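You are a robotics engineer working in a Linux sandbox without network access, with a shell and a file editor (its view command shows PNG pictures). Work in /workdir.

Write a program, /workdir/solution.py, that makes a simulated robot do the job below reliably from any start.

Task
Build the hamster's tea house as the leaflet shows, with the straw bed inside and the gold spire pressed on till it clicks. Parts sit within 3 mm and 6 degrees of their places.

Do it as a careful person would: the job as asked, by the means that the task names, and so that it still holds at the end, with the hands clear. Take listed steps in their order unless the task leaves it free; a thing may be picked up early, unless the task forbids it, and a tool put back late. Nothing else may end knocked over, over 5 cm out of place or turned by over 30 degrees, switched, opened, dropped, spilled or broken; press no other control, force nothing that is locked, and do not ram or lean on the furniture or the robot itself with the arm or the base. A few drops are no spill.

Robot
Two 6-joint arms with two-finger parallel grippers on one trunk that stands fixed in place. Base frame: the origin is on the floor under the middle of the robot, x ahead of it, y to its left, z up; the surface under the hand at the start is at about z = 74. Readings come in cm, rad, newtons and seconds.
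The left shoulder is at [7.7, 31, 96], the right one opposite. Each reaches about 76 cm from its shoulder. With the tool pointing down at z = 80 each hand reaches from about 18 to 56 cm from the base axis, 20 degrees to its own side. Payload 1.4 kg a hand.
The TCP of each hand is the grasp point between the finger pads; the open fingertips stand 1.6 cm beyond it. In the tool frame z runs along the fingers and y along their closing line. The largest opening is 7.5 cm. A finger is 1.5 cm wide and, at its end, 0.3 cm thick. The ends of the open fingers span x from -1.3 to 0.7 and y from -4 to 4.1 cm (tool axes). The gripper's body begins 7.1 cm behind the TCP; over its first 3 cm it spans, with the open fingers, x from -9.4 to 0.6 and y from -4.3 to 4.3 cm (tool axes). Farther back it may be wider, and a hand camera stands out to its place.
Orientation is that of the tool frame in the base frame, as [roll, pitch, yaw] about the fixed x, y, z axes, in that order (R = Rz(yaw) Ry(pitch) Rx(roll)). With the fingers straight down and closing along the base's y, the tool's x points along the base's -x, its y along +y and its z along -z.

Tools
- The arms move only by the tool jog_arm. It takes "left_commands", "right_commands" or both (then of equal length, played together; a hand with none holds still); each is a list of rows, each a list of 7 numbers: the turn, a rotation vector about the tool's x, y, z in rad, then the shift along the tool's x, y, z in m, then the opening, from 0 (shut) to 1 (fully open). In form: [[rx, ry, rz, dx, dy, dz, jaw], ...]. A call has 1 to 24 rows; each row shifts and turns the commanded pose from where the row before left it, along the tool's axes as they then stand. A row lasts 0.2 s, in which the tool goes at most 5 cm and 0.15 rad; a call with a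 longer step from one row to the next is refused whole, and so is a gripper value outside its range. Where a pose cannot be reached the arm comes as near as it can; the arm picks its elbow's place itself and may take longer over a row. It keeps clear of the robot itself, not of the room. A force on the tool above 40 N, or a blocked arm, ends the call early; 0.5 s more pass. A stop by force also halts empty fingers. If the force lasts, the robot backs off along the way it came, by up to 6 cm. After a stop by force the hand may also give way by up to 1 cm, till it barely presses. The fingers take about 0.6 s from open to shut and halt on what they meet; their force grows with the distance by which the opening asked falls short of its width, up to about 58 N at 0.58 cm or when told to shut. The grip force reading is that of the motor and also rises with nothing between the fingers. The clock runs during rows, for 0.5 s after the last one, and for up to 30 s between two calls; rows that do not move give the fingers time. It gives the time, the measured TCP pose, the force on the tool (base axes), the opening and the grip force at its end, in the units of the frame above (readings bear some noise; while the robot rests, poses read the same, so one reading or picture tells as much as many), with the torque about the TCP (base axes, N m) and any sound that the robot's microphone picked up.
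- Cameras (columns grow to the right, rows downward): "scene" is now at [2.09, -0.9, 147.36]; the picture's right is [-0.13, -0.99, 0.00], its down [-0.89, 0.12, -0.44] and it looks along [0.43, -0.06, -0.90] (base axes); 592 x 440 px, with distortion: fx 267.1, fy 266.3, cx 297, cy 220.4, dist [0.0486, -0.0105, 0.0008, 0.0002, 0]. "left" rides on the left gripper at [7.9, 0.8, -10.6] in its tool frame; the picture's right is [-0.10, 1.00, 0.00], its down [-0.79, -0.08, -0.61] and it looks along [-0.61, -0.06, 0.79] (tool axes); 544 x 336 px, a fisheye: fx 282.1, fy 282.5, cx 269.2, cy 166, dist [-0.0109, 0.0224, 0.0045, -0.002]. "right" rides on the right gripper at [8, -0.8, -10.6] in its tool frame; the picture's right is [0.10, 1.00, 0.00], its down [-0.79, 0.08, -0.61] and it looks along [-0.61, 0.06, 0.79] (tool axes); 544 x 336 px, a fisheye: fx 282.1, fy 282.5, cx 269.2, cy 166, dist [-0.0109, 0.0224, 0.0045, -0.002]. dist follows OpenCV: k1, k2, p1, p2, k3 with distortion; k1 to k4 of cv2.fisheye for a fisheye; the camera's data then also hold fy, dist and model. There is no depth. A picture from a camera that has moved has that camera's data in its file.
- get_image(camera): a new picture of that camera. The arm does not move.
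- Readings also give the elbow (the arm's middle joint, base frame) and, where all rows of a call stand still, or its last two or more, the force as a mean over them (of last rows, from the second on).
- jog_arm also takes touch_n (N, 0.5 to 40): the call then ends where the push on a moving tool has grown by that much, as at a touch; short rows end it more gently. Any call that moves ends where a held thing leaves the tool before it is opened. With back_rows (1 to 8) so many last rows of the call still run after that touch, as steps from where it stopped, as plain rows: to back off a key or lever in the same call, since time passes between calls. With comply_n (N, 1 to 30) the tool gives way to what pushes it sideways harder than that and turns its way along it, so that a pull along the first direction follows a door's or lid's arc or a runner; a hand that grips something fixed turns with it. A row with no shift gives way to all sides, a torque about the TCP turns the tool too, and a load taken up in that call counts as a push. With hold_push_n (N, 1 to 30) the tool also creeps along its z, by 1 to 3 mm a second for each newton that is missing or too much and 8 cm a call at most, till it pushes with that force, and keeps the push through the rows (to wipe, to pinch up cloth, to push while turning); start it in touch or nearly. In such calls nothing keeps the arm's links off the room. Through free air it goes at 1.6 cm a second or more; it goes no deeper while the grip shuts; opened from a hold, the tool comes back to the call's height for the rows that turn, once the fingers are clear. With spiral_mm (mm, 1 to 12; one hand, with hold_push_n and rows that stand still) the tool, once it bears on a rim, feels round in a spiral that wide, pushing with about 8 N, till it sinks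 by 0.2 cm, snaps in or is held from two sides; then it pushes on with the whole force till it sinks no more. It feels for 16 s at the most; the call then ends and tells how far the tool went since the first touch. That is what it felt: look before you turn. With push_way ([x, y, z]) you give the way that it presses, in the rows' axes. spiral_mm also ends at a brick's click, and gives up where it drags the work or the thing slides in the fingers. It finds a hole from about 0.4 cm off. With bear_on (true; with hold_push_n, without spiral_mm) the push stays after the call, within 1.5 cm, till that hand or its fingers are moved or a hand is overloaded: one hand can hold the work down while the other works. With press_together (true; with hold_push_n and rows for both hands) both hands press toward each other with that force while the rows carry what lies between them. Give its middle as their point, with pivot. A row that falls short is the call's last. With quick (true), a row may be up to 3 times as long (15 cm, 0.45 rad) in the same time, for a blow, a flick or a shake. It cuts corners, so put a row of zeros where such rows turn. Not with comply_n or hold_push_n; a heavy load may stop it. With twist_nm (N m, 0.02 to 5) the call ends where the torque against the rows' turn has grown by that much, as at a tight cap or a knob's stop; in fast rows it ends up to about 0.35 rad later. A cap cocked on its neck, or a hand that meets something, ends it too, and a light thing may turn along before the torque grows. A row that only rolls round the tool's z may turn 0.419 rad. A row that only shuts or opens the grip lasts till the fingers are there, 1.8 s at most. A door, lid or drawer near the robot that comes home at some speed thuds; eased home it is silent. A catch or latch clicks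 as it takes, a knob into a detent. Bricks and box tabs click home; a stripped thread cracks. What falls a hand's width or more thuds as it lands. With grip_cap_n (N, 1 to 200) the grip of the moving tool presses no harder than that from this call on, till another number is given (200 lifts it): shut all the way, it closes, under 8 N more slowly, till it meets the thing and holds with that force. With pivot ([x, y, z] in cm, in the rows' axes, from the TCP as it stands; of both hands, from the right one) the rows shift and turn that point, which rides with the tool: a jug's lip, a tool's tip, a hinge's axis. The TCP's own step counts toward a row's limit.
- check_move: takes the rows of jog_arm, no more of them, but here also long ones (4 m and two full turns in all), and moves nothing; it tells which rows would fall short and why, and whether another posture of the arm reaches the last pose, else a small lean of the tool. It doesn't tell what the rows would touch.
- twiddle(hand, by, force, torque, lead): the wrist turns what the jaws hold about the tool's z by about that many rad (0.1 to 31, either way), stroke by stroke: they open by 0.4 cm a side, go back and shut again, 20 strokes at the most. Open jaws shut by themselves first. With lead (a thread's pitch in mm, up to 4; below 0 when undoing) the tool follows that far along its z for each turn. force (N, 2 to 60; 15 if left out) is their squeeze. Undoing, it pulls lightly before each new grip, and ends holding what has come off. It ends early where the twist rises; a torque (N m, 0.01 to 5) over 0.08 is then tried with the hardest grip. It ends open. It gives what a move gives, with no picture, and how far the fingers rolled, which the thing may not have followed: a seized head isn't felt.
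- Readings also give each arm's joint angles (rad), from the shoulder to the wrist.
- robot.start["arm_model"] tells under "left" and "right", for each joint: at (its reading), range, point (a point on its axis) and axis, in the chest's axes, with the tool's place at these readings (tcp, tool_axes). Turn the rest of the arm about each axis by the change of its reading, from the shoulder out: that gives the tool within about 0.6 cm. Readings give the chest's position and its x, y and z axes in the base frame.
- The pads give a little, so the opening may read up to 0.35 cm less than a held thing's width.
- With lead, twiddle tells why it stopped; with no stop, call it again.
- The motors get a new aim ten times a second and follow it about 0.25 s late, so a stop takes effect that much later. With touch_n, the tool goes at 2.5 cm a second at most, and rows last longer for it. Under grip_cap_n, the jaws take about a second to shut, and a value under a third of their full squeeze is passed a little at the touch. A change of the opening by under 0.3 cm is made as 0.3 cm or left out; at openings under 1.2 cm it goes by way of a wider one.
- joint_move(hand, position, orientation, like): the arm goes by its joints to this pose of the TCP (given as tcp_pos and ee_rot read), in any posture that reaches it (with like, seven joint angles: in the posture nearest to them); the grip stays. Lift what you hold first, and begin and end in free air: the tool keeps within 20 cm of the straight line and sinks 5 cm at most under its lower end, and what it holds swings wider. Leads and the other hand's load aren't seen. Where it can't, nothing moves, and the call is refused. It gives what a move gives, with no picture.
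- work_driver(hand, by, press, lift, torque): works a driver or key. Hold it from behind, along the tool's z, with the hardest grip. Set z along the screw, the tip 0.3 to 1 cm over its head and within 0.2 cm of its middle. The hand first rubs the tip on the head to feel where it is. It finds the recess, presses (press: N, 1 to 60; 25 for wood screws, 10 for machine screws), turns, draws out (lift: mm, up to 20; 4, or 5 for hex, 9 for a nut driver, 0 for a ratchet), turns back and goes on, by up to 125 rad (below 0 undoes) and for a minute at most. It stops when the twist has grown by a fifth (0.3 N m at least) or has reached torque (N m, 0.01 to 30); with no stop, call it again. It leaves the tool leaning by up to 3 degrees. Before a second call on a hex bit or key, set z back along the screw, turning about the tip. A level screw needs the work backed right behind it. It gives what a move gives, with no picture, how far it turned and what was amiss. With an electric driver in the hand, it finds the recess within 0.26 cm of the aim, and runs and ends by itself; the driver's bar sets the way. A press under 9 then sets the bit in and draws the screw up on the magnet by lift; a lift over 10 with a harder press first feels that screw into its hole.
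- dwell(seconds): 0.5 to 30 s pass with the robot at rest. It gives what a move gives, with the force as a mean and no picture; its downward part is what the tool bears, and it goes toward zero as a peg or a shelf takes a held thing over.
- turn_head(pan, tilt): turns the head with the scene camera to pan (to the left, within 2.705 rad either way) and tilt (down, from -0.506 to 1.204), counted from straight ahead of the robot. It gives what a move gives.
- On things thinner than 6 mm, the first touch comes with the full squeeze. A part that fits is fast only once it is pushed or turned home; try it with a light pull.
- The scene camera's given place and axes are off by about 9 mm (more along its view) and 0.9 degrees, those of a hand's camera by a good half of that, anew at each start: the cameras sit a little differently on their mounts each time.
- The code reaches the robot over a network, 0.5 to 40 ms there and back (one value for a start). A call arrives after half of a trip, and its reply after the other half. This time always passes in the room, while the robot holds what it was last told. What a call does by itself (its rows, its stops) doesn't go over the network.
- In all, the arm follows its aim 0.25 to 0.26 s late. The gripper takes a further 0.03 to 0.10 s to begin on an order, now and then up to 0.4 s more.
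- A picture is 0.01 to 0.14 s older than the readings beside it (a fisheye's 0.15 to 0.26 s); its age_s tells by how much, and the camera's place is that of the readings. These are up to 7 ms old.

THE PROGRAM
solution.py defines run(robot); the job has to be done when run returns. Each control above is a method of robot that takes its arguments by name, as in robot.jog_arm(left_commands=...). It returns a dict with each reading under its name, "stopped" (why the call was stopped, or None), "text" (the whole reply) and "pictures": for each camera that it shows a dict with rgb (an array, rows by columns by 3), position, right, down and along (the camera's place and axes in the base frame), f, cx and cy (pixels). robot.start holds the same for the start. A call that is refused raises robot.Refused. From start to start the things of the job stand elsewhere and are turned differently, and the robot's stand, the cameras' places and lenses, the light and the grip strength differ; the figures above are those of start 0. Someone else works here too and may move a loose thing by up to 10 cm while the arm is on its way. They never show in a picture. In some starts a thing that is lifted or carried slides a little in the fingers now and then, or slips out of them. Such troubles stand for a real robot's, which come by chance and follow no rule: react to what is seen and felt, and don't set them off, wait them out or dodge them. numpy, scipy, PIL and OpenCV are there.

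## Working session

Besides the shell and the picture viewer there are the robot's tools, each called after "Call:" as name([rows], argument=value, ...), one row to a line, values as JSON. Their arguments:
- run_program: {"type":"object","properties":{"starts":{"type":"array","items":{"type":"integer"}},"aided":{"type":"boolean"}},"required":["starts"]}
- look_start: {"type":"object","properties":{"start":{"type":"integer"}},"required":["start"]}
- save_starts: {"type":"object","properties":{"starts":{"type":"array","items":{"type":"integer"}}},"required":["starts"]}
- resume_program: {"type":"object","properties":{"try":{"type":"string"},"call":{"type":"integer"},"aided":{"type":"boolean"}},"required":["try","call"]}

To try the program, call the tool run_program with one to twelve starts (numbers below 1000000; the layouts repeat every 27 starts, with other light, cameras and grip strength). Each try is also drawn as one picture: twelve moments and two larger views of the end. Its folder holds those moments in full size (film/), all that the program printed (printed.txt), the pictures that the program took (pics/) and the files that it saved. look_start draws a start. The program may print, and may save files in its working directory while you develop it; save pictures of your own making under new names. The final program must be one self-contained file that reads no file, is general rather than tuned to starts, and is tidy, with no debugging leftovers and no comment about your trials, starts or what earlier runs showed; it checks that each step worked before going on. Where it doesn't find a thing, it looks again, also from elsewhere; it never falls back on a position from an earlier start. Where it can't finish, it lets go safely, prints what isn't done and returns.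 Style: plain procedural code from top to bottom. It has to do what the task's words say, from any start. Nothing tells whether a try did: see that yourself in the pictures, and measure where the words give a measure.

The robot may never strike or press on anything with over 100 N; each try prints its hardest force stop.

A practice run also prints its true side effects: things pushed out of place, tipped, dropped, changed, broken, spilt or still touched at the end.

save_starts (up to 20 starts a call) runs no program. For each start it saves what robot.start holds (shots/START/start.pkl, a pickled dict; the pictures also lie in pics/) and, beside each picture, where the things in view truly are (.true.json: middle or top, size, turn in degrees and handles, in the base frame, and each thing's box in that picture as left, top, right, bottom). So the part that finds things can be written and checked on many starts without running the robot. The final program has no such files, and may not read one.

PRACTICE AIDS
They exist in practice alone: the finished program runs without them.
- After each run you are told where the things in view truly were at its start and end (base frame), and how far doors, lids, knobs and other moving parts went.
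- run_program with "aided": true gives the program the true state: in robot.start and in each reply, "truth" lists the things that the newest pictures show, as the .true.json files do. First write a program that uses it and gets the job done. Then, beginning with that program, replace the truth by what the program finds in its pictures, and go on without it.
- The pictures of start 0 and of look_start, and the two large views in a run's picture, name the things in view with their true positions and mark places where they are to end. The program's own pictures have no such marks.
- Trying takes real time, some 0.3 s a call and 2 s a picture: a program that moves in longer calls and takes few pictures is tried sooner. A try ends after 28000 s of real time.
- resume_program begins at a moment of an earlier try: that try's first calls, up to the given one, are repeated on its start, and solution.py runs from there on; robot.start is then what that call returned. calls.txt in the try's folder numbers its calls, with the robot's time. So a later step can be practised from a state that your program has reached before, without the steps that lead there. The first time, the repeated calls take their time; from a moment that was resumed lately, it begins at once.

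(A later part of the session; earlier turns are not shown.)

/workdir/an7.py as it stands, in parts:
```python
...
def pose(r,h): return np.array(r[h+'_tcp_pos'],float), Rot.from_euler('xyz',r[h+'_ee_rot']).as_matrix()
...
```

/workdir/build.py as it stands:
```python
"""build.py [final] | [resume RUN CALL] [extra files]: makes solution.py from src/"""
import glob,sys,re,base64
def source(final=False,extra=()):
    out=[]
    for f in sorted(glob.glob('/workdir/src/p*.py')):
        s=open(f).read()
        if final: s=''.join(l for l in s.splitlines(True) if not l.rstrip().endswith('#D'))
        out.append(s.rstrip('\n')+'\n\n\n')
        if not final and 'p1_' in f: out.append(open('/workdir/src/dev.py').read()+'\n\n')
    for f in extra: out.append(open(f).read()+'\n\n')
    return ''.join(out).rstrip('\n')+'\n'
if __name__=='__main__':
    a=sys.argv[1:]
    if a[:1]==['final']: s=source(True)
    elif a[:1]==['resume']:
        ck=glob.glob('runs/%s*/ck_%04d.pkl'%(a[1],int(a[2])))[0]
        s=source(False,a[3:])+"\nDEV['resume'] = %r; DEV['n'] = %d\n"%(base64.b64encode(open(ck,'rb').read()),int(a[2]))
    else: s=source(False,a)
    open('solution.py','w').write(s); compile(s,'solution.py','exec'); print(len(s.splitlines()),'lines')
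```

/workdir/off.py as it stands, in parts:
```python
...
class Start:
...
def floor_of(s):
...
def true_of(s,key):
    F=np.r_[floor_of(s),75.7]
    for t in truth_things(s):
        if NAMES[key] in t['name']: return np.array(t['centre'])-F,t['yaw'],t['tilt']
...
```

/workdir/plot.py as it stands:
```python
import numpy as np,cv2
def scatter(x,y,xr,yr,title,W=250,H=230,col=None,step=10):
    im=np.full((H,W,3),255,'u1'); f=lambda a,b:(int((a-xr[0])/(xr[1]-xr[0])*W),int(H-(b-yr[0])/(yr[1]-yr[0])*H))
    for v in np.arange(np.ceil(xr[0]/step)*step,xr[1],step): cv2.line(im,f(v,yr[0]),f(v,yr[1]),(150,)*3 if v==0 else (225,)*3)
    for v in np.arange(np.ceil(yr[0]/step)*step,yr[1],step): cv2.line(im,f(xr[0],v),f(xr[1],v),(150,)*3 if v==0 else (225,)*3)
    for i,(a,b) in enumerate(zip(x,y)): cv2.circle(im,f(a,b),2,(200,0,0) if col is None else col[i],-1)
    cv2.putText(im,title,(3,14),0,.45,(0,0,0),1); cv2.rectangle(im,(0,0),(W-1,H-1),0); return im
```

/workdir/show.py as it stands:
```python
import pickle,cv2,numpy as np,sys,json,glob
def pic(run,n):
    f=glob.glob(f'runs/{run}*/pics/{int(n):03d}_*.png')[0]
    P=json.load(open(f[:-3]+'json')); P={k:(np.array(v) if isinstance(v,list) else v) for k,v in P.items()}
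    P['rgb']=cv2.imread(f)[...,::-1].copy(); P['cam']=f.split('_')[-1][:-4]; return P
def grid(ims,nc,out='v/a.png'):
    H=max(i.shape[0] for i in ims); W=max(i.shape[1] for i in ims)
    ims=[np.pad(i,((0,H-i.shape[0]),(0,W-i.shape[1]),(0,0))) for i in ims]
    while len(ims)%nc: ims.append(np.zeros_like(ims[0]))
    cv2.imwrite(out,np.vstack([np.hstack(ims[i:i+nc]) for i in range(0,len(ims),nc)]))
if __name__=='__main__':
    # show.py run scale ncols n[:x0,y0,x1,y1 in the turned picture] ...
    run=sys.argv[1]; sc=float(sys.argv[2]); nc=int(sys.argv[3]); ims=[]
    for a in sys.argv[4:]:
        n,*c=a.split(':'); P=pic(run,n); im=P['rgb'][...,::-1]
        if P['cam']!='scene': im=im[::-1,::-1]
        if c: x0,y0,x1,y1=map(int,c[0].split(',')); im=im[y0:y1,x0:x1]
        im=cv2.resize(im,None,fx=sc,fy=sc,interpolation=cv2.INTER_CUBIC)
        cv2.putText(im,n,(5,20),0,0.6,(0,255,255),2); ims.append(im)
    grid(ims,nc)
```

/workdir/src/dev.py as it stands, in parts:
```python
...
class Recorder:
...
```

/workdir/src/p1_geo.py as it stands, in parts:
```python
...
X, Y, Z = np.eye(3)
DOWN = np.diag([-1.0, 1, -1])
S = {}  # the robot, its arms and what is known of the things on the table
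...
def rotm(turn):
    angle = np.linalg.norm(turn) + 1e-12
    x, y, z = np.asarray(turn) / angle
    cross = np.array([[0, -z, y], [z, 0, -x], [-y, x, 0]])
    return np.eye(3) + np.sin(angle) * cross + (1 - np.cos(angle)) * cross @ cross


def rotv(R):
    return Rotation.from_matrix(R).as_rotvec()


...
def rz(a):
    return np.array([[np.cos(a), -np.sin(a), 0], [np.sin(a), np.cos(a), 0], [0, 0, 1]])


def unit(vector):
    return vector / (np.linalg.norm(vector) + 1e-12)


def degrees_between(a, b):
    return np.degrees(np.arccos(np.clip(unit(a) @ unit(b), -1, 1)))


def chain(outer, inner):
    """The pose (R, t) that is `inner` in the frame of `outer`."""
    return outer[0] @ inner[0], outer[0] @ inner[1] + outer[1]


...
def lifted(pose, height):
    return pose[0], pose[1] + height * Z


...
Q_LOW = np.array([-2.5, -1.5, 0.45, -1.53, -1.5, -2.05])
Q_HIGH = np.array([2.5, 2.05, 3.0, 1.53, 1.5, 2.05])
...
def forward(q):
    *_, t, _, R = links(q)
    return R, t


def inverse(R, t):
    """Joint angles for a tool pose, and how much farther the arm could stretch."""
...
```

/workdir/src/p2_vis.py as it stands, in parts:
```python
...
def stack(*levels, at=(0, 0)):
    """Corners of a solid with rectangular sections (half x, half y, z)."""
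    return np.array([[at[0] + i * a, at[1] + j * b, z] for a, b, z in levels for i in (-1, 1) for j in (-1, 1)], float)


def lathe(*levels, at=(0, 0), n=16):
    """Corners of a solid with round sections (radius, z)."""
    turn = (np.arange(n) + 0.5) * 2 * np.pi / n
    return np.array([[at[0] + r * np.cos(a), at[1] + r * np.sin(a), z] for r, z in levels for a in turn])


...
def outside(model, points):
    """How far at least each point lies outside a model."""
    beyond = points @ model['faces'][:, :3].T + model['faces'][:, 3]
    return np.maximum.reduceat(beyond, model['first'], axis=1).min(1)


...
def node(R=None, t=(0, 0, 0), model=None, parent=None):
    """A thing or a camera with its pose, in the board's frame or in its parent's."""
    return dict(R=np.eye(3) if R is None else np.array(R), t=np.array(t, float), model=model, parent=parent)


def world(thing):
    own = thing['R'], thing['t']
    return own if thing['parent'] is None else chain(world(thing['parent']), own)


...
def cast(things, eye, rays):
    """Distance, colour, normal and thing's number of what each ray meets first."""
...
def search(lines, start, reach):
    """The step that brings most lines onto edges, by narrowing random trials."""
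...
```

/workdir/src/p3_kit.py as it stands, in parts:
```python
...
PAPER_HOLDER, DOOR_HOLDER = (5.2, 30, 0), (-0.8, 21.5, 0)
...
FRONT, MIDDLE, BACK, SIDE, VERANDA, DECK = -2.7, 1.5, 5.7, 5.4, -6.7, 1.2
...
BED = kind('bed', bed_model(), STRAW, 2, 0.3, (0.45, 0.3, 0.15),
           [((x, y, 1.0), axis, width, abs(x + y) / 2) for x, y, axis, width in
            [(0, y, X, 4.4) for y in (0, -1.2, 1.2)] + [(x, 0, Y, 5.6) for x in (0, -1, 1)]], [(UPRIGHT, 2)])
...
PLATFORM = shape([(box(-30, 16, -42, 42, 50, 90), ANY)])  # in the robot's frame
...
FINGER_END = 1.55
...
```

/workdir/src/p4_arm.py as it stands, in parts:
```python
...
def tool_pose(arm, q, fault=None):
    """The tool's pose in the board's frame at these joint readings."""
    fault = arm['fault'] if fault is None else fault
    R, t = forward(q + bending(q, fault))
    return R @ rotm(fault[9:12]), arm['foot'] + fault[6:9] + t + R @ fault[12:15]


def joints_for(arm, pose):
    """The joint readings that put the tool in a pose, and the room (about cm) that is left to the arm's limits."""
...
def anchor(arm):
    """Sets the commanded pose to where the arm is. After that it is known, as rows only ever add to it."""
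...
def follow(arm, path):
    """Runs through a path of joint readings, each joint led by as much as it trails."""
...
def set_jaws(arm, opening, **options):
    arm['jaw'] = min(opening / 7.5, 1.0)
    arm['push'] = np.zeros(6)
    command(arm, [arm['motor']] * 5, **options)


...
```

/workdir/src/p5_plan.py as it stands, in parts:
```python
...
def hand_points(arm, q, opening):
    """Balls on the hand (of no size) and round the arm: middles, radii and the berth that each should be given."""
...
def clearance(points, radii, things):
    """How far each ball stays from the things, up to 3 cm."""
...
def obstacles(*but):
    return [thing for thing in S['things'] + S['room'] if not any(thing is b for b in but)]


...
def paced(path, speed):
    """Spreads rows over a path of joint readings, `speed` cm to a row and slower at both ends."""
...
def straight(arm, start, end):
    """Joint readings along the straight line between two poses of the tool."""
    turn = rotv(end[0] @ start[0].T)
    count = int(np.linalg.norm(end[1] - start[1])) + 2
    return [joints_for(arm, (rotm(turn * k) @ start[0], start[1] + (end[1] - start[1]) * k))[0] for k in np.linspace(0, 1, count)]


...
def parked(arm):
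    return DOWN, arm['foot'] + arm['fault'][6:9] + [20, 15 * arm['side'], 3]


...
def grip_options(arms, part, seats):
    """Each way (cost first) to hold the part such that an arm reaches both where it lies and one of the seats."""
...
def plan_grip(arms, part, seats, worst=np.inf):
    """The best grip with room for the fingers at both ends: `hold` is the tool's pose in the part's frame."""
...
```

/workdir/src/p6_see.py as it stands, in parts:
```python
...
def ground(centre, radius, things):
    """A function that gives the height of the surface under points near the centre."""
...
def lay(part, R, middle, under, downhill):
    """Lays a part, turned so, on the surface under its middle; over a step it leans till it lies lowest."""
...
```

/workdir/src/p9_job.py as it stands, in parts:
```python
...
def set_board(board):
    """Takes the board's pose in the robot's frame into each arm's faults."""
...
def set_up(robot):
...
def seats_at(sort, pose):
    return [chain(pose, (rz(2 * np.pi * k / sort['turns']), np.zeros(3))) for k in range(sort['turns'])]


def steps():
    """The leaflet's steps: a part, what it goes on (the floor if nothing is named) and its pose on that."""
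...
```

View /workdir/v/a.png

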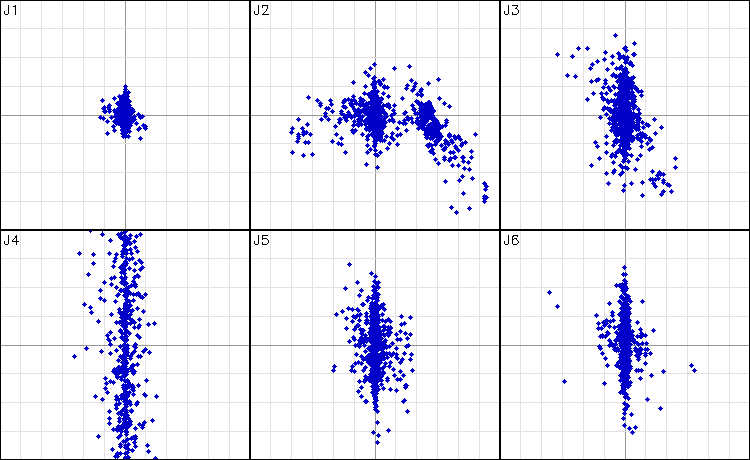

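```bash
cd /workdir; cat tl.py | head -20; cat > lay.py <<'E'
from off import *
def stage(s):
    """sets up layout s from the truth"""
    r=Start(s); set_up(r); F=floor_of(s)
    set_board((np.eye(3),np.r_[F,75.7]))
    for arm in S['arms']:
        arm['q']=arm['motor']=joints_for(arm,parked(arm))[0]; arm['tool']['R'],arm['tool']['t']=parked(arm)
    out={}
    for k in('wide_roof','top_roof','storey','bed','spire'):
        p=S['parts'][k][0]; T=None
        for s2 in (s%27,s%27+27):
            if s2<40 and T is None: T=true_of(s2,k)
        if T is None: out[k]=None; continue
        c,yaw,tilt=T; sort=p['kind']; solid=[t for t in S['things'] if t is not p]
        under=ground(c,2*sort['radius']+1,solid[:1]); ring=lathe((0.8*sort['radius'],0)); slope=under(c+ring)@ring
        downhill=-unit(slope)*(np.linalg.norm(slope)>sort['radius'])*(tilt>3)
        face=min((f for f,_ in sort['rests']),key=lambda f:abs(degrees_between(Z@f,Z)-tilt))
        lay(p,rz(np.radians(yaw))@face,c,under,downhill); out[k]=(c.round(1),round(yaw),round(tilt),round(degrees_between(p['R'][:,2],Z)))
    return F,out
E
cat > t8.py <<'E'
from lay import *
for s in map(int,sys.argv[1:]):
    F,out=stage(s); o='%2d F%s '%(s,F)
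    for k in range(15):
        part,base,yaw,at=steps()[k]
        seat=chain(world(base or node()),(rz(yaw),np.array(at,float)))
        if part['t'][2]<-10: o+=' ??'
        else:
            plan=plan_grip(S['arms'],part,seats_at(part['kind'],seat))
            if plan is None: o+=' %s:NONE'%part['kind']['name'][:4]
            else: o+=' %s%d/%d'%(plan['arm']['name'][0],degrees_between((world(part)[0]@plan['hold'][0])[:,2],-Z),degrees_between((plan['seat'][0]@plan['hold'][0])[:,2],-Z))
        part['R'],part['t']=seat
    print(o,flush=True)
E
(python3 t8.py $(seq 0 13) > v/o1.txt &  python3 t8.py $(seq 14 26) > v/o2.txt; wait; cat v/o1.txt v/o2.txt)
```

```text
import json,glob,pickle
def things(s):
    out={}
    for c in ['scene','left','right']:
        for t in json.load(open(f'shots/{s}/pics/000_{c}.true.json'))['things']:
            out[(t['name'],tuple(t['centre']))]=t
    return list(out.values())
if __name__=='__main__':
  for s in range(30):
    d=pickle.load(open(f'shots/{s}/start.pkl','rb'))
    print('---',s,d['left_tcp_pos'],d['right_tcp_pos'],d['head pan, tilt'],d['pictures']['scene']['position'])
    print('; '.join(f"{t['name'].split()[0][:5]}-{t['name'].split()[-1][:4]} {t['centre']} y{t['yaw']:.0f}"+(f" t{t['tilt']}" if t['tilt'] else '') for t in sorted(things(s),key=lambda t:t['name'])))
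 0 F[37.3, -4.0]  l7/7 l30/30 l15/15 l15/15 l15/15 l22/22 r22/22 l15/15 l15/15 r15/15 r22/22 r15/15 r15/15 r15/15 r45/45
 1 F[42.3, 1.0]  bed:NONE l30/30 l15/15 l15/15 l15/15 l30/30 l22/22 l15/15 l15/15 r15/15 r22/22 r15/15 r12/22 r22/22 r22/67
 2 F[52.3, 6.0]  l16/7 l37/37 l30/30 l30/30 l37/37 wall:NONE l37/37 l22/22 l30/30 r37/37 r22/22 r45/45 r39/45 l30/30 spir:NONE
 3 F[47.3, 1.0]  l10/15 l37/37 l22/22 l22/22 l22/22 l45/45 l37/37 l22/22 l22/22 r15/15 r22/22 r30/30 r12/30 r30/30 r30/60
 4 F[42.3, 11.0]  r5/37 l15/15 l15/15 l15/15 l15/15 l15/15 l15/15 l15/15 l15/15 r30/30 r22/22 l30/30 r37/37 l15/15 r23/45
 5 F[42.3, 6.0]  l15/15 l22/22 l15/15 l15/15 l15/15 l22/22 l15/15 l15/15 l15/15 r15/15 r22/22 r30/30 r30/30 l15/15 r30/60
 6 F[37.3, -9.0]  bed:NONE l37/37 l22/22 l15/15 l15/15 l30/30 r15/15 l15/15 r22/22 r15/15 r22/22 r15/15 r15/15 r15/15 spir:NONE
 7 F[47.3, 6.0]  l7/7 l30/30 l22/22 l22/22 l22/22 l37/37 l30/30 l15/15 l15/15 r30/30 r22/22 r37/37 r37/37 l22/22 spir:NONE
 8 F[42.3, -4.0]  l15/15 l37/37 l22/22 l15/15 l15/15 l37/37 r30/30 l15/15 l15/15 r15/15 r22/22 r15/15 stor:NONE r15/15 r47/60
 9 F[47.3, -9.0]  r22/22 post:NONE l37/37 l37/37 l22/22 wall:NONE r30/30 l30/30 l37/37 r15/15 r22/22 r22/22 r26/15 r22/22 spir:NONE
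10 F[42.3, 6.0]  l7/7 l22/22 l15/15 l15/15 l15/15 l22/22 l15/15 l15/15 l15/15 r15/15 r22/22 r30/30 r12/30 l15/15 spir:NONE
11 F[47.3, -4.0]  l30/30 post:NONE l30/30 l30/30 l22/22 l52/52 r37/37 l22/22 l30/30 r15/15 r22/22 r22/22 r26/45 r22/22 spir:NONE
12 F[42.3, -9.0]  bed:NONE r60/60 l30/30 l22/22 l15/15 l45/45 r22/22 l22/22 l22/22 r15/15 r22/22 r15/15 r15/15 r15/15 r30/60
13 F[47.3, 6.0]  l7/7 l30/30 l22/22 l22/22 l22/22 l37/37 l30/30 l15/15 l15/15 r30/30 r22/22 r37/37 r30/37 l22/22 spir:NONE
14 F[47.3, 11.0]  l22/22 l22/22 l22/22 l22/22 l30/30 l30/30 l22/22 l15/15 l15/15 r37/37 r22/22 r45/45 r36/45 l15/15 r22/67
15 F[47.3, -4.0]  r15/15 post:NONE l30/30 l30/30 l22/22 l52/52 r37/37 l22/22 l30/30 r15/15 r22/22 r22/22 r23/22 r22/22 r22/67
16 F[47.3, 6.0]  bed:NONE l30/30 l22/22 l22/22 l22/22 l37/37 l30/30 l15/15 l15/15 r30/30 r22/22 r37/37 r18/37 l22/22 r16/89
17 F[47.3, 6.0]  l7/7 l30/30 l22/22 l22/22 l22/22 l37/37 l30/30 l15/15 l15/15 r30/30 r22/22 r37/37 r30/52 l22/22 spir:NONE
18 F[42.3, -4.0]  r7/7 l37/37 l22/22 l15/15 l15/15 l37/37 r30/30 l15/15 l15/15 r15/15 r22/22 r15/15 r15/15 r15/15 spir:NONE
19 F[47.3, -4.0]  r30/30 post:NONE l30/30 l30/30 l22/22 l52/52 r37/37 l22/22 l30/30 r15/15 r22/22 r22/22 r22/22 r22/22 r3/67
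20 F[47.3, -9.0]  r30/30 post:NONE l37/37 l37/37 l22/22 wall:NONE r30/30 l30/30 l37/37 r15/15 r22/22 r22/22 r15/15 r22/22 r45/45
21 F[52.3, 6.0]  l22/22 l37/37 l30/30 l30/30 l37/37 wall:NONE l37/37 l22/22 l30/30 r37/37 r22/22 r45/45 l37/37 l30/30 spir:NONE
22 F[42.3, -4.0]  l15/15 l37/37 l22/22 l15/15 l15/15 l37/37 r30/30 l15/15 l15/15 r15/15 r22/22 r15/15 r15/15 r15/15 r22/67
23 F[47.3, 11.0]  l7/7 l22/22 l22/22 l22/22 l30/30 l30/30 l22/22 l15/15 l15/15 r37/37 r22/22 r45/45 r45/45 l15/15 spir:NONE
24 F[37.3, -9.0]  r22/22 l37/37 l22/22 l15/15 l15/15 l30/30 r15/15 l15/15 r22/22 r15/15 r22/22 r15/15 r22/7 r15/15 r22/67
25 F[42.3, 11.0]  l7/7 l15/15 l15/15 l15/15 l15/15 l15/15 l15/15 l15/15 l15/15 r30/30 r22/22 r37/37 l15/15 l15/15 spir:NONE
26 F[52.3, 6.0]  l22/22 l37/37 l30/30 l30/30 l37/37 wall:NONE l37/37 l22/22 l30/30 r37/37 r22/22 r52/52 r45/45 l30/30 r15/75
```

```bash
cd /workdir; cat > t9.py <<'E'
from lay import *
for s in (2,9,11,3):
    F,out=stage(s); print(s,F)
    for arm in S['arms']:
      for sg in (1,-1):
        for ang in range(-75,76,15):
            closing=sg*X; along=rotm(closing*np.radians(ang))@-Z; R=np.array([np.cross(closing,along),closing,along]).T
            sp=[]
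            for at,h in((PAPER_HOLDER,0),(PAPER_HOLDER,2),((BACK,0,DECK),0),((BACK,0,DECK),7.5),((BACK,0,DECK),9.7)):
                q,room=joints_for(arm,(R,np.array(at)+[0,0,6.2+h]-.35*along)); sp.append(room)
            if min(sp[2:4])>-1.5 : print(arm['name'],sg,ang,'xup %.2f'%R[2,0],np.round(sp,1),q)
E
python3 t9.py; python3 -c "
import pickle
d=pickle.load(open('/workdir/shots/0/start.pkl','rb'))
for j in d['arm_model']['left']['joints'] if 'joints' in d['arm_model']['left'] else d['arm_model']['left'].items(): print(j)"
```

```text
2 [52.3, 6.0]
left 1 -75 xup -0.97 [-14.8 -15.5   4.7   3.8   3.3] [-0.17  0.97  0.96  0.65 -1.26 -0.99]
left 1 -60 xup -0.87 [-8.2 -8.9  2.5  1.   0.4] [-0.22  1.13  0.49  1.17 -1.01 -1.15]
left -1 45 xup 0.71 [-4.7 -4.8  2.   0.9  0.4] [-0.17  1.19  0.5   1.29 -0.77  1.81]
left -1 60 xup 0.87 [-7.1 -7.8  2.8  2.4  2.1] [-0.14  1.12  0.81  0.99 -1.03  1.84]
left -1 75 xup 0.97 [-12.7 -13.4   0.6   0.6   0.6] [-0.12  1.1   1.05  0.56 -1.28  2.02]
right -1 -75 xup -0.97 [-11.8 -11.8   3.6   3.    2.7] [0.38 1.06 0.88 0.26 1.11 0.58]
9 [47.3, -9.0]
left 1 -75 xup -0.97 [-0.  -0.   7.3  6.8  6.4] [-0.47  0.88  1.25 -0.01 -1.04 -0.47]
left 1 -60 xup -0.87 [5.7 5.4 4.2 2.8 2.2] [-0.51  0.98  0.83  0.63 -0.85 -0.73]
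right 1 15 xup 0.26 [-8.6 -8.9  4.3  2.4  1.6] [ 0.26  0.93  0.74  1.41  0.25 -1.84]
right 1 30 xup 0.50 [-5.7 -5.7  5.4  4.3  3.6] [ 0.18  0.85  0.99  1.19  0.51 -1.78]
right 1 45 xup 0.71 [-7.  -7.   6.1  5.9  5.3] [ 0.12  0.84  1.15  1.02  0.78 -1.75]
right 1 60 xup 0.87 [-9.9 -9.9  6.1  6.1  6.1] [ 0.09  0.87  1.27  0.85  1.04 -1.74]
right 1 75 xup 0.97 [-14.9 -14.9   4.    4.    4. ] [ 0.07  0.92  1.39  0.57  1.3  -1.85]
right -1 -75 xup -0.97 [1.7 1.7 4.3 4.3 4.3] [0.12 0.75 1.34 0.62 1.28 1.13]
right -1 -60 xup -0.87 [-4.2 -4.2  7.6  5.9  5.1] [0.18 0.78 1.14 0.93 1.02 1.22]
right -1 -45 xup -0.71 [-5.4 -5.7  5.9  3.8  3. ] [0.25 0.83 0.92 1.14 0.75 1.22]
right -1 -30 xup -0.50 [-10.  -10.3   3.9   1.6   0.7] [0.33 0.98 0.58 1.4  0.49 1.19]
11 [47.3, -4.0]
left 1 -75 xup -0.97 [-6.7 -7.5  7.7  7.7  7.7] [-0.38  0.8   1.36  0.04 -1.11 -0.58]
left 1 -60 xup -0.87 [2.6 2.6 5.9 4.5 3.8] [-0.43  0.87  1.01  0.63 -0.91 -0.83]
left 1 -45 xup -0.71 [ 5.3  4.9  2.7  0.8 -3.1] [-0.49  1.17  0.3   1.23 -0.67 -0.92]
left -1 30 xup 0.50 [ 5.3  5.  -0.2 -0.2 -0.2] [-0.43  1.06  0.6   1.24 -0.47  2.06]
left -1 45 xup 0.71 [ 4.1  4.  -0.7 -0.7 -0.7] [-0.38  0.92  1.02  0.84 -0.72  2.09]
right 1 15 xup 0.26 [-11.9 -12.2   2.3   1.2   0.4] [ 0.35  1.06  0.48  1.5   0.25 -1.94]
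right 1 30 xup 0.50 [-7.7 -7.9  3.1  3.1  2.9] [ 0.28  0.89  0.92  1.17  0.5  -1.9 ]
right 1 45 xup 0.71 [-8.3 -8.3  3.3  3.3  3.3] [ 0.23  0.85  1.14  0.93  0.76 -1.89]
right 1 60 xup 0.87 [-11.1 -11.1   2.2   2.2   2.2] [ 0.19  0.86  1.31  0.66  1.02 -1.94]
right -1 -75 xup -0.97 [-4.2 -4.2  5.4  5.4  5.4] [0.22 0.74 1.42 0.3  1.23 0.85]
right -1 -60 xup -0.87 [-4.5 -4.6  7.5  5.9  5.2] [0.28 0.78 1.14 0.77 0.98 1.05]
right -1 -45 xup -0.71 [-8.7 -9.   5.1  3.   2.2] [0.35 0.89 0.83 1.09 0.73 1.1 ]
right -1 -30 xup -0.50 [-13.4 -13.8   2.4  -0.6  -4.2] [0.43 1.16 0.24 1.51 0.47 1.09]
3 [47.3, 1.0]
left 1 -75 xup -0.97 [-13.5 -14.2   6.3   6.3   6.3] [-0.28  0.75  1.42  0.17 -1.19 -0.72]
left 1 -60 xup -0.87 [-1.6 -2.8  7.1  5.5  4.8] [-0.34  0.81  1.11  0.7  -0.96 -0.96]
left 1 -45 xup -0.71 [3.7 3.1 4.3 2.3 1.5] [-0.4   0.95  0.73  1.09 -0.71 -1.03]
left -1 15 xup 0.26 [ 4.9  4.5  1.2 -0.5 -4.2] [-0.41  1.19  0.24  1.61 -0.24  1.99]
left -1 30 xup 0.50 [3.8 3.5 1.8 1.8 1.8] [-0.34  0.94  0.84  1.18 -0.49  1.96]
left -1 45 xup 0.71 [2.1 1.8 1.7 1.7 1.7] [-0.29  0.87  1.11  0.88 -0.75  1.97]
left -1 60 xup 0.87 [-5.9 -6.7  0.1  0.1  0.1] [-0.25  0.86  1.31  0.56 -0.99  2.05]
right 1 30 xup 0.50 [-11.1 -11.3   1.    1.    1. ] [ 0.38  0.98  0.76  1.19  0.48 -2.  ]
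right 1 45 xup 0.71 [-9.4 -9.4  0.7  0.7  0.7] [ 0.33  0.89  1.08  0.86  0.73 -2.02]
right 1 60 xup 0.87 [-12.1 -12.1  -1.2  -1.2  -1.2] [ 0.29  0.87  1.3   0.51  0.98 -2.11]
right -1 -75 xup -0.97 [-4.8 -4.7  6.8  6.8  6.8] [0.32 0.76 1.4  0.1  1.16 0.66]
right -1 -60 xup -0.87 [-7.9 -8.   6.7  5.2  4.5] [0.37 0.83 1.08 0.67 0.94 0.9 ]
right -1 -45 xup -0.71 [-12.2 -12.4   3.7   1.8   1. ] [0.44 1.   0.63 1.11 0.69 0.98]
('at', [-0.5407, 0.10838, 0.0, 1.7661, 1.28212, 1.5804, -0.52901])
('range', [[-2.58309, 3.01942], [-1.53589, 2.05949], [0.0, 0.0], [0.03491, 3.05433], [-1.53589, 1.53589], [0.03491, 3.10669], [-2.05949, 2.05949]])
('point', [[6.0, 30.0, -4.09], [7.72, 31.03, 0.0], [7.72, 31.03, 0.0], [10.16, 32.5, 26.25], [31.75, 45.46, 24.64], [35.03, 47.43, 17.18], [31.58, 45.4, 13.71]])
('axis', [[0.0, 0.0, -1.0], [-0.5148, 0.8573, 0.0], [0.0, 0.0, 0.0], [-0.5148, 0.8573, 0.0], [-0.5148, 0.8573, 0.0], [0.8572, 0.5147, -0.0151], [0.0179, -0.0005, 0.9998]])
('slides', [False, False, False, False, False, False, False])
('tcp', [26.95, 45.36, 0.7])
('tool_axes', [[-0.9998, -0.0117, 0.0179], [-0.0117, 0.9999, 0.0007], [-0.0179, 0.0005, -0.9998]])
```

```bash
cd /workdir; cat > top.py <<'E'
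from lay import *
def topview(things,x=(-20,18),y=(-50,44),sc=6,eye=None):
    xs,ys=np.arange(x[1],x[0],-1/sc),np.arange(y[1],y[0],-1/sc)
    P=np.stack(np.meshgrid(xs,ys,[0],indexing='ij'),-1).reshape(-1,3); e=np.array([np.mean(x),np.mean(y),900.]) if eye is None else np.array(eye,float)
    rays=P-e; rays/=np.linalg.norm(rays,axis=1)[:,None]
    far,col,nor,wh=cast(things,e,rays)
    C=np.array([[200,200,200],[80,110,70],[130,190,220],[40,40,200],[20,20,20],[110,110,110],[0,200,255],[90,220,200],[40,80,130],[30,160,30],[60,30,60]])
    return (C[col]*(0.55+0.45*np.abs(nor@unit(np.array([.4,.3,1]))))[:,None]).reshape(len(xs),len(ys),3).astype('u1').copy()
if __name__=='__main__':
    ims=[]
    for s in map(int,sys.argv[1:]):
        F,out=stage(s); im=topview(S['things'],sc=4); cv2.putText(im,'%d %s'%(s,F),(120,15),0,.5,(0,0,0),1); ims.append(im); print(s,out['bed'],out['spire'])
    grid(ims,4)
E
python3 top.py $(seq 0 26) | sed 's/array//g'
```

```text
0 (([-12.4,  13.9,   0.6]), -11, 0, 0) (([ 14.6, -33.3,   0.7]), -98, 90, 90)
1 (([-13.6,  33.6,   0.6]), 100, 0, 0) (([-12.5, -30.6,   0.7]), 2, 90, 90)
2 (([-15.6,   6.5,   0.3]), -103, 34, 24) (([-11.6,  -7.1,   0.7]), -2, 90, 90)
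3 (([-16.2,   1.4,   0.1]), -162, 24, 24) (([  2.5, -32.5,   0.7]), -72, 90, 90)
4 (([-15.8,  -3.2,   0.2]), -4, 30, 32) (([ 10.4, -40.3,  -1.1]), 98, 108, 68)
5 (([-14.9,  14.8,   0.6]), -70, 0, 0) (([ -9.6, -42. ,  -1. ]), -80, 90, 90)
6 (([-15.5,  32.3,   0.4]), 127, 29, 20) (([ 16.5, -24.6,  -1.1]), -144, 108, 108)
7 (([-12.8,   2. ,   0.6]), -126, 0, 0) (([  0.1, -37.6,   0.7]), -23, 90, 103)
8 (([ 4.5, 12.8,  0.6]), 95, 0, 0) (([ 18.9, -36. ,  -1.1]), -153, 108, 108)
9 (([-13.4,  20. ,   0.6]), 124, 0, 0) (([-13.1,  -9.8,   0.7]), 11, 90, 90)
10 (([-13.8,  10.5,   0.6]), -63, 0, 0) (([-16.2,  -7.6,  -1. ]), -85, 90, 90)
11 (([ 5.9, 38.6,  0.6]), 5, 0, 0) (([-14. ,  -1.2,   0.7]), 0, 90, 90)
12 (([ 0.1, 30.9,  0.6]), 169, 0, 0) (([ -3.3, -12.2,   0.7]), -18, 90, 90)
13 (([-9.8, 12.5,  0.6]), -23, 0, 0) (([15.2, -1.5,  0.7]), 69, 90, 103)
14 (([-14.1,  24. ,   0.6]), 97, 0, 0) (([ -7.7, -25.9,   0.7]), -45, 90, 90)
15 (([-14.2,  12.3,   0.6]), -166, 0, 0) (([-11.5, -25.1,   0.7]), -54, 90, 90)
16 (([ 4.7, 18.6,  0.6]), -92, 0, 0) (([  0.1, -38.5,   0.7]), -105, 90, 105)
17 (([ 5.6, 14.3,  0.6]), 175, 0, 0) (([-13.7,  -2.1,   0.7]), 63, 90, 90)
18 (([-14.1,  -4. ,   0.6]), -98, 0, 0) (([12.3, -0.7,  0.7]), 19, 90, 90)
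19 (([13.2, -6. ,  0.6]), -90, 0, 0) (([-15.8,  -5.8,  -1.1]), -6, 108, 68)
20 (([-13.1,  26.8,   0.6]), -75, 0, 0) (([  7.4, -16.2,   0.7]), 160, 90, 90)
21 (([-13.8,   5. ,   0.6]), 153, 0, 0) (([ -5.9, -38.4,   0.7]), 146, 90, 90)
22 (([ 3.7, 40.6,  0. ]), 129, 20, 20) (([-14.4, -35.6,   0.7]), 45, 90, 90)
23 (([-10.7,  13.5,   0.6]), -90, 0, 0) (([-10.7,  -3.5,   0.7]), 4, 90, 90)
24 (([-14.6,  -2.9,   0.6]), 124, 0, 0) (([ -2.8, -28.1,   0.7]), -2, 90, 90)
25 (([-13.8,   9.9,   0.6]), 51, 0, 0) (([-6.9, -9.7,  0.7]), 111, 90, 90)
26 (([ 0.3, 37.1,  0.6]), 162, 0, 0) (([-11.3, -34.4,   0.7]), -52, 90, 90)
```

View /workdir/v/a.png

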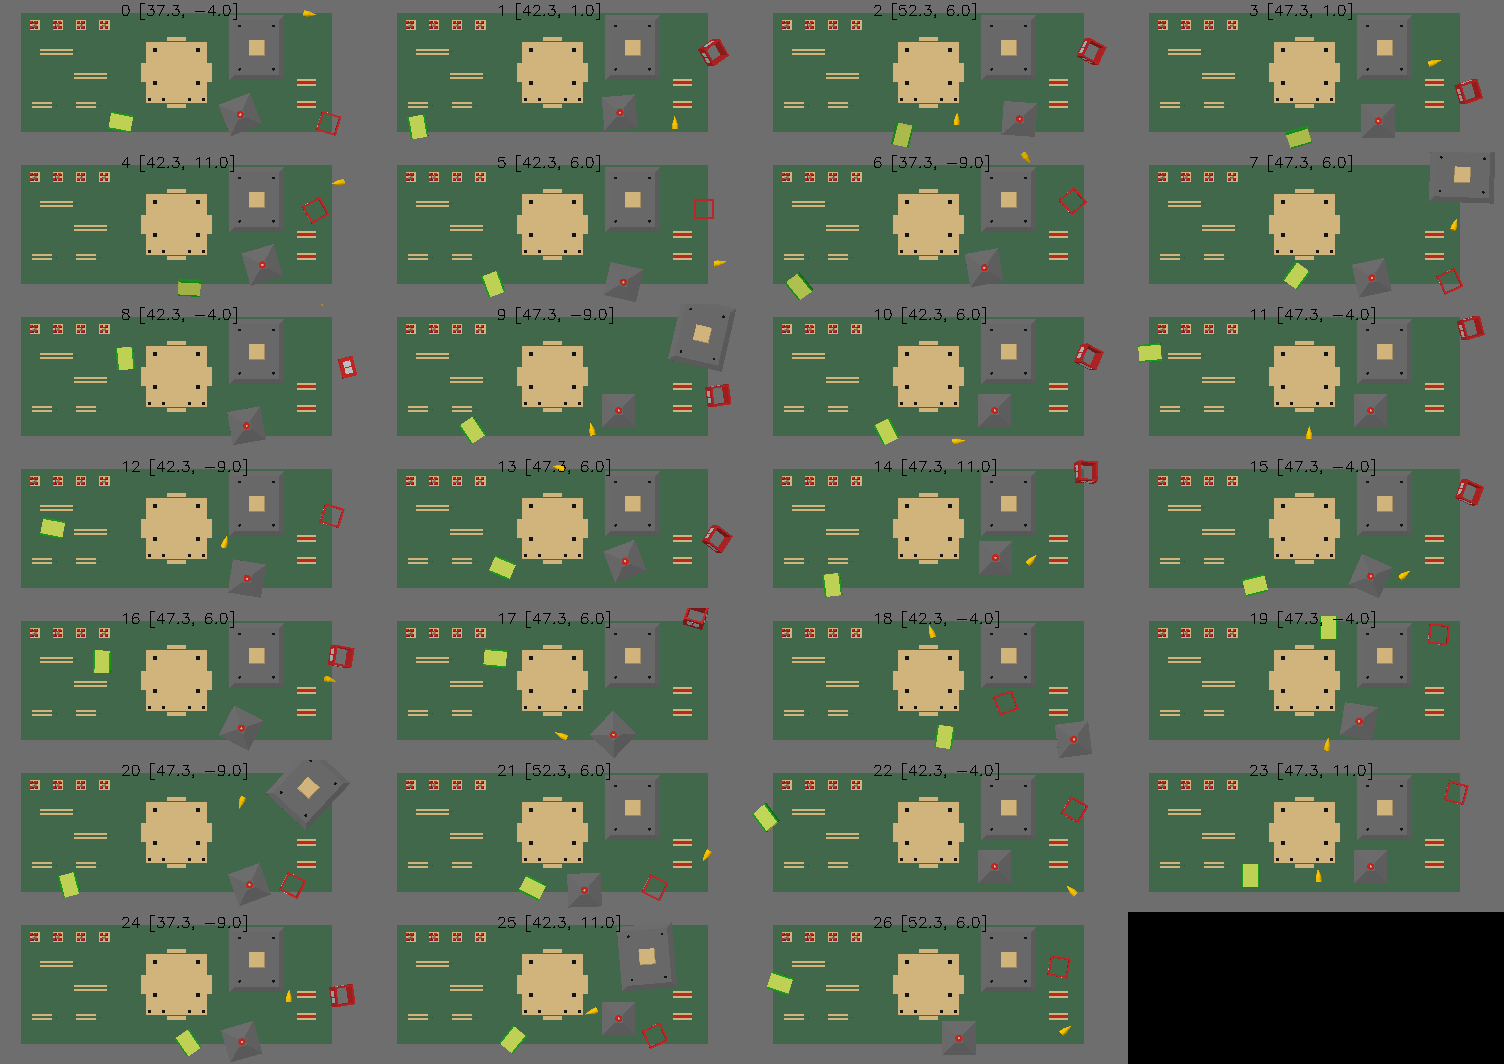

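```bash
cd /workdir; cat > t10.py <<'E'
from lay import *
for s in map(int,sys.argv[1:]):
    F,out=stage(s); part=S['parts']['bed'][0]; sort=BED; around=obstacles(part); res=[]
    sort=dict(sort); part['kind']=sort
    sort['grips']=[(np.array([0,y,1.]),X,4.4) for y in(0,-1.2,1.2,-2,2)]+[(np.array([x,0,1.]),Y,5.6) for x in(0,-1,1,-1.6,1.6)]; sort['dislikes']=[0]*10; sort['depth']=0
    for cost,arm,R,point,width,seat in grip_options(S['arms'],part,[world(part)]):
        hold=R,point-(FINGER_END-.3)*R[:,2]; pose=chain(world(part),hold); g=9; b=9
        for h in(0,1.5,3,5):
            P,r,be=hand_points(arm,joints_for(arm,lifted(pose,h))[0],width+1.0); c=clearance(P,r,around); g=min(g,c[be>.3].min()); b=min(b,(c/be).min())
        res.append((round(b,2),round(g,2),arm['name'],point,width,round(degrees_between(pose[0][:,2],-Z)),pose[0][:,0].round(1),round(cost,1)))
    res.sort(key=lambda r:-r[0]); print(s,F)
    for r in res[:5]: print('  ',*r)
E
python3 t10.py 1 6 12 16
```

```text
1 [42.3, 1.0]
   2.65 1.04 left [1.6 0.  1. ] 5.6 38 [ 0.1 -0.8  0.6] 3.0
   1.91 1.04 left [1. 0. 1.] 5.6 38 [ 0.1 -0.8  0.6] 3.0
   1.76 0.96 left [1.6 0.  1. ] 5.6 30 [ 0.2 -0.9  0.5] 1.8
   1.17 0.67 left [1. 0. 1.] 5.6 30 [ 0.2 -0.9  0.5] 1.9
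   1.11 0.64 left [1.6 0.  1. ] 5.6 23 [ 0.2 -0.9  0.4] 1.1
6 [37.3, -9.0]
   -0.04 -0.03 left [-1.6  0.   1. ] 5.6 29 [-0.7  0.6  0.4] 1.5
   -0.25 -0.17 left [-1.  0.  1.] 5.6 29 [-0.7  0.6  0.4] 1.5
   -0.31 -0.17 left [ 0.  -1.2  1. ] 4.4 31 [-0.8 -0.4  0.5] 1.8
   -0.33 -0.17 left [0. 0. 1.] 4.4 38 [-0.7 -0.4  0.6] 2.9
   -0.34 -0.17 left [ 0. -2.  1.] 4.4 24 [-0.8 -0.5  0.4] 1.0
12 [42.3, -9.0]
   1.03 0.6 left [0. 2. 1.] 4.4 0 [0.2 1.  0. ] 0.2
   0.82 0.57 left [0. 2. 1.] 4.4 8 [0.2 1.  0.1] 0.4
   0.82 0.57 left [0.  1.2 1. ] 4.4 8 [0.2 1.  0.1] 0.4
   0.77 0.44 left [0.  1.2 1. ] 4.4 0 [0.2 1.  0. ] 0.2
   0.77 0.33 left [1.6 0.  1. ] 5.6 38 [-0.8  0.2 -0.6] 1.2
16 [47.3, 6.0]
   1.16 0.56 left [1.6 0.  1. ] 5.6 23 [0.  0.9 0.4] 1.1
   1.06 0.56 left [ 0.  -1.2  1. ] 4.4 15 [-1.   0.  -0.3] -0.4
   0.93 0.58 left [ 0. -2.  1.] 4.4 15 [-1.   0.  -0.3] -0.4
   0.69 0.37 left [0. 0. 1.] 4.4 15 [-1.   0.  -0.3] -0.4
   0.63 0.34 left [ 0. -2.  1.] 4.4 8 [-1.   0.  -0.1] -0.3
```

```bash
cd /workdir; cat > x4.py <<'E'
def run(robot):
    robot = Recorder(robot); cv2.setNumThreads(1); set_up(robot)
    for arm in S['arms']:
        anchor(arm); set_jaws(arm, 7.5)
        follow(arm, paced(straight(arm, world(arm['tool']), parked(arm)), 3.5))
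    dice = np.random.default_rng(int(robot.start['left_tcp_pos'][0]*100)); out = []
    while len(out) < 350:
        arm = S['arms'][len(out) % 2]
        h = dice.uniform(-np.pi, np.pi); R = rotm(np.array([np.cos(h), np.sin(h), 0]) * np.radians(dice.uniform(0, 55))) @ rz(dice.uniform(-np.pi, np.pi)) @ DOWN
        t = np.array([36, arm['side'] * dice.uniform(-15, 45), dice.choice([77, 78, 82, 88, 96])]) - arm['foot']
        Q = [inverse(R, t - k * X) for k in range(21)]
        ok = [s > 1 and (q > Q_LOW + .03).all() and (q < Q_HIGH - .03).all() for q, s in Q]
        n = ok.index(False) if False in ok else 21
        if n < 14: continue
        poses = [forward(arm['motor'] + (Q[0][0] - arm['motor']) * k) for k in (1 / 3, 2 / 3)] + [(R, t - k * X) for k in range(n)]
        R0, t0 = arm['aim']; rows = []
        for R1, t1 in poses:
            rows.append([*rotv(R0.T @ R1).tolist(), *(R0.T @ (t1 - t0) / 100).tolist(), 1.0]); R0, t0 = R1, t1
        try: text = robot.check_move(**{arm['name'] + '_commands': rows})['text']
        except robot.Refused as e: text = 'REFUSED ' + str(e)
        out.append((arm['name'], poses, text))
    pickle.dump(out, open('body.pkl', 'wb'))
E
python3 build.py x4.py
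```

```text
1637 lines
```

Call:
run_program(starts=[0,1])

```text
start 0: the program ran to its end; ended at 13 s after 356 calls; force stops 0; side effects: none; picture: runs/015_start0/film.png
truly, at the start (base frame, cm): straw bed block middle [24.9, 9.9, 76.3], turned -11.0 degrees; grooved corner post middle [49.1, 14.0, 80.3], turned -90.0 degrees; grooved corner post middle [49.1, 19.8, 80.3], turned -90.0 degrees; grooved corner post middle [49.1, 25.6, 80.3], turned -90.0 degrees; grooved corner post middle [49.1, 31.4, 80.3], turned -90.0 degrees; paper-paned wall middle [42.5, 26.0, 79.2], turned -90.0 degrees; round-window wall middle [29.1, 18.5, 79.2], turned -90.0 degrees; round-window wall middle [29.1, 29.5, 79.2], turned -90.0 degrees; doorway wall middle [36.5, 17.5, 79.2], turned -90.0 degrees; wide lower roof middle [43.5, -24.0, 77.1], turned -90.0 degrees; red upper storey middle [24.6, -42.0, 77.5], turned 163.0 degrees; pointed top roof middle [26.8, -19.9, 78.2], turned 111.0 degrees; veranda railing middle [34.8, -36.5, 77.5], turned -90.0 degrees; veranda railing middle [29.3, -36.5, 77.5], turned -90.0 degrees; gold roof spire middle [51.9, -37.3, 76.4], turned -98.0 degrees; tea house floor middle [37.3, -4.0, 76.4], turned -90.0 degrees
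truly, at the end (base frame, cm): straw bed block middle [24.9, 9.9, 76.3], turned -11.0 degrees; grooved corner post middle [49.1, 14.0, 80.3], turned -90.0 degrees; grooved corner post middle [49.1, 19.8, 80.3], turned -90.0 degrees; grooved corner post middle [49.1, 25.6, 80.3], turned -90.0 degrees; grooved corner post middle [49.1, 31.4, 80.3], turned -90.0 degrees; paper-paned wall middle [42.5, 26.0, 79.2], turned -90.0 degrees; round-window wall middle [29.1, 18.5, 79.2], turned -90.0 degrees; round-window wall middle [29.1, 29.5, 79.2], turned -90.0 degrees; doorway wall middle [36.5, 17.5, 79.2], turned -90.0 degrees; wide lower roof middle [43.5, -24.0, 77.1], turned -90.0 degrees; red upper storey middle [24.6, -42.0, 77.5], turned 163.0 degrees; pointed top roof middle [26.8, -19.9, 78.2], turned 111.0 degrees; veranda railing middle [34.8, -36.5, 77.5], turned -90.0 degrees; veranda railing middle [29.3, -36.5, 77.5], turned -90.0 degrees; gold roof spire middle [51.9, -37.3, 76.4], turned -98.0 degrees

start 1: the program ran to its end; ended at 20 s after 356 calls; force stops 0; side effects: none; picture: runs/015_start1/film.png
truly, at the start (base frame, cm): straw bed block middle [28.7, 34.6, 76.3], turned 100.0 degrees; grooved corner post middle [54.1, 19.0, 80.3], turned -90.0 degrees; grooved corner post middle [54.1, 24.8, 80.3], turned -90.0 degrees; grooved corner post middle [54.1, 30.6, 80.3], turned -90.0 degrees; grooved corner post middle [54.1, 36.4, 80.3], turned -90.0 degrees; paper-paned wall middle [47.5, 31.0, 79.2], turned -90.0 degrees; round-window wall middle [34.1, 23.5, 79.2], turned -90.0 degrees; round-window wall middle [34.1, 34.5, 79.2], turned -90.0 degrees; doorway wall middle [41.5, 22.5, 79.2], turned -90.0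 degrees; wide lower roof middle [48.5, -19.0, 77.1], turned -90.0 degrees; red upper storey middle [47.3, -39.2, 77.1], turned 33.0 degrees; pointed top roof middle [32.3, -15.8, 78.2], turned -175.0 degrees; veranda railing middle [39.8, -31.5, 77.5], turned -90.0 degrees; veranda railing middle [34.3, -31.5, 77.5], turned -90.0 degrees; gold roof spire middle [29.8, -29.6, 76.4], turned 2.0 degrees
truly, at the end (base frame, cm): straw bed block middle [28.7, 34.6, 76.3], turned 100.0 degrees; grooved corner post middle [54.1, 19.0, 80.3], turned -90.0 degrees; grooved corner post middle [54.1, 24.8, 80.3], turned -90.0 degrees; grooved corner post middle [54.1, 30.6, 80.3], turned -90.0 degrees; grooved corner post middle [54.1, 36.4, 80.3], turned -90.0 degrees; paper-paned wall middle [47.5, 31.0, 79.2], turned -90.0 degrees; round-window wall middle [34.1, 23.5, 79.2], turned -90.0 degrees; round-window wall middle [34.1, 34.5, 79.2], turned -90.0 degrees; doorway wall middle [41.5, 22.5, 79.2], turned -90.0 degrees; wide lower roof middle [48.5, -19.0, 77.1], turned -90.0 degrees; red upper storey middle [47.3, -39.2, 77.1], turned 33.0 degrees; pointed top roof middle [32.3, -15.8, 78.2], turned -175.0 degrees; veranda railing middle [39.8, -31.5, 77.5], turned -90.0 degrees; veranda railing middle [34.3, -31.5, 77.5], turned -90.0 degrees; gold roof spire middle [29.8, -29.6, 76.4], turned 2.0 degrees
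```

```bash
cd /workdir; cat > an13.py <<'E'
from off import *
import re,collections
set_up(Start(0)); set_board((np.eye(3),np.zeros(3)))
D=sum([pickle.load(open(f,'rb')) for f in glob.glob('runs/015*/body.pkl')],[])
print(collections.Counter(re.sub(r'[-\d.]+','#',t)[:200] for _,_,t in D).most_common(6))
for n,p,t in D[:400]:
    if 'body' in t: print(t[:700]); break
E
python3 an13.py
```

```text
[('every row is in reach', 173), ("left hand would fall short: row #, #, #, #, # (row #: the arm would meet the robot's body; short by # cm and # rad; no clear posture reaches the last pose from here)", 40), ("right hand would fall short: row #, #, #, # (row #: the arm would meet the robot's body; short by # cm and # rad; no clear posture reaches the last pose from here)", 29), ("left hand would fall short: row #, #, #, #, #, # (row #: the arm would meet the robot's body; short by # cm and # rad; no clear posture reaches the last pose from here)", 27), ("right hand would fall short: row #, #, #, #, # (row #: the arm would meet the robot's body; short by # cm and # rad; no clear posture reaches the last pose from here)", 26), ("right hand would fall short: row #, #, #, #, #, # (row #: the arm would meet the robot's body; short by # cm and # rad; no clear posture reaches the last pose from here)", 26)]
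left hand would fall short: row 20, 21, 22, 23 (row 20: the arm would meet the robot's body; short by 1.1 cm and 0.0 rad; no clear posture reaches the last pose from here)
```

```bash
cd /workdir; cat > an13.py <<'E'
from off import *
from plot import *
import re,collections
set_up(Start(0)); set_board((np.eye(3),np.zeros(3)))
D=sum([pickle.load(open(f,'rb')) for f in glob.glob('runs/015*/body.pkl')],[])
B=[];OK=[]
for n,p,t in D:
    arm=S['arms'][n=='right']
    m=re.search(r"row (\d+): the arm would meet the robot's body; short by ([\d.]+)",t)
    if m and int(m[1])>3:
        R,tt=p[int(m[1])-1]; B.append((arm,inverse(R,tt+min(float(m[2]),1)*X)[0]))
    elif 'every' in t: OK.append((arm,inverse(*p[-1])[0]))
    elif not m: print(t[:150])
print(len(B),len(OK)); pickle.dump(([(a['name'],q) for a,q in B],[(a['name'],q) for a,q in OK]),open('v/body2.pkl','wb'))
def info(L):
    out=[]
    for arm,q in L:
        P,r,b=hand_points(arm,q,7.5); c=outside(PLATFORM,P)-r; i=c.argmin(); R,t=tool_pose(arm,q)
        out.append((c[i],*P[i],*((P[i]-t)@R),*t))
    return np.array(out)
b,o=info(B),info(OK)
print(np.percentile(b[:,0],[0,5,25,50,75,95,100]))
grid([scatter(b[:,2],b[:,0],(-50,50),(-5,12),'y',step=5),scatter(b[:,3],b[:,0],(70,115),(-5,12),'z',step=5),scatter(b[:,4],b[:,0],(-15,15),(-5,12),'toolx',step=5),scatter(b[:,5],b[:,0],(-15,15),(-5,12),'tooly',step=5),scatter(b[:,6],b[:,0],(-30,5),(-5,12),'toolz',step=5),scatter(o[:,2],o[:,0],(-50,50),(-5,12),'ok y',step=5)],3)
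E
python3 an13.py | tail
```

```text
527 173
[-4.65 -3.18 -1.45 -0.1   0.5   1.48  5.65]
```

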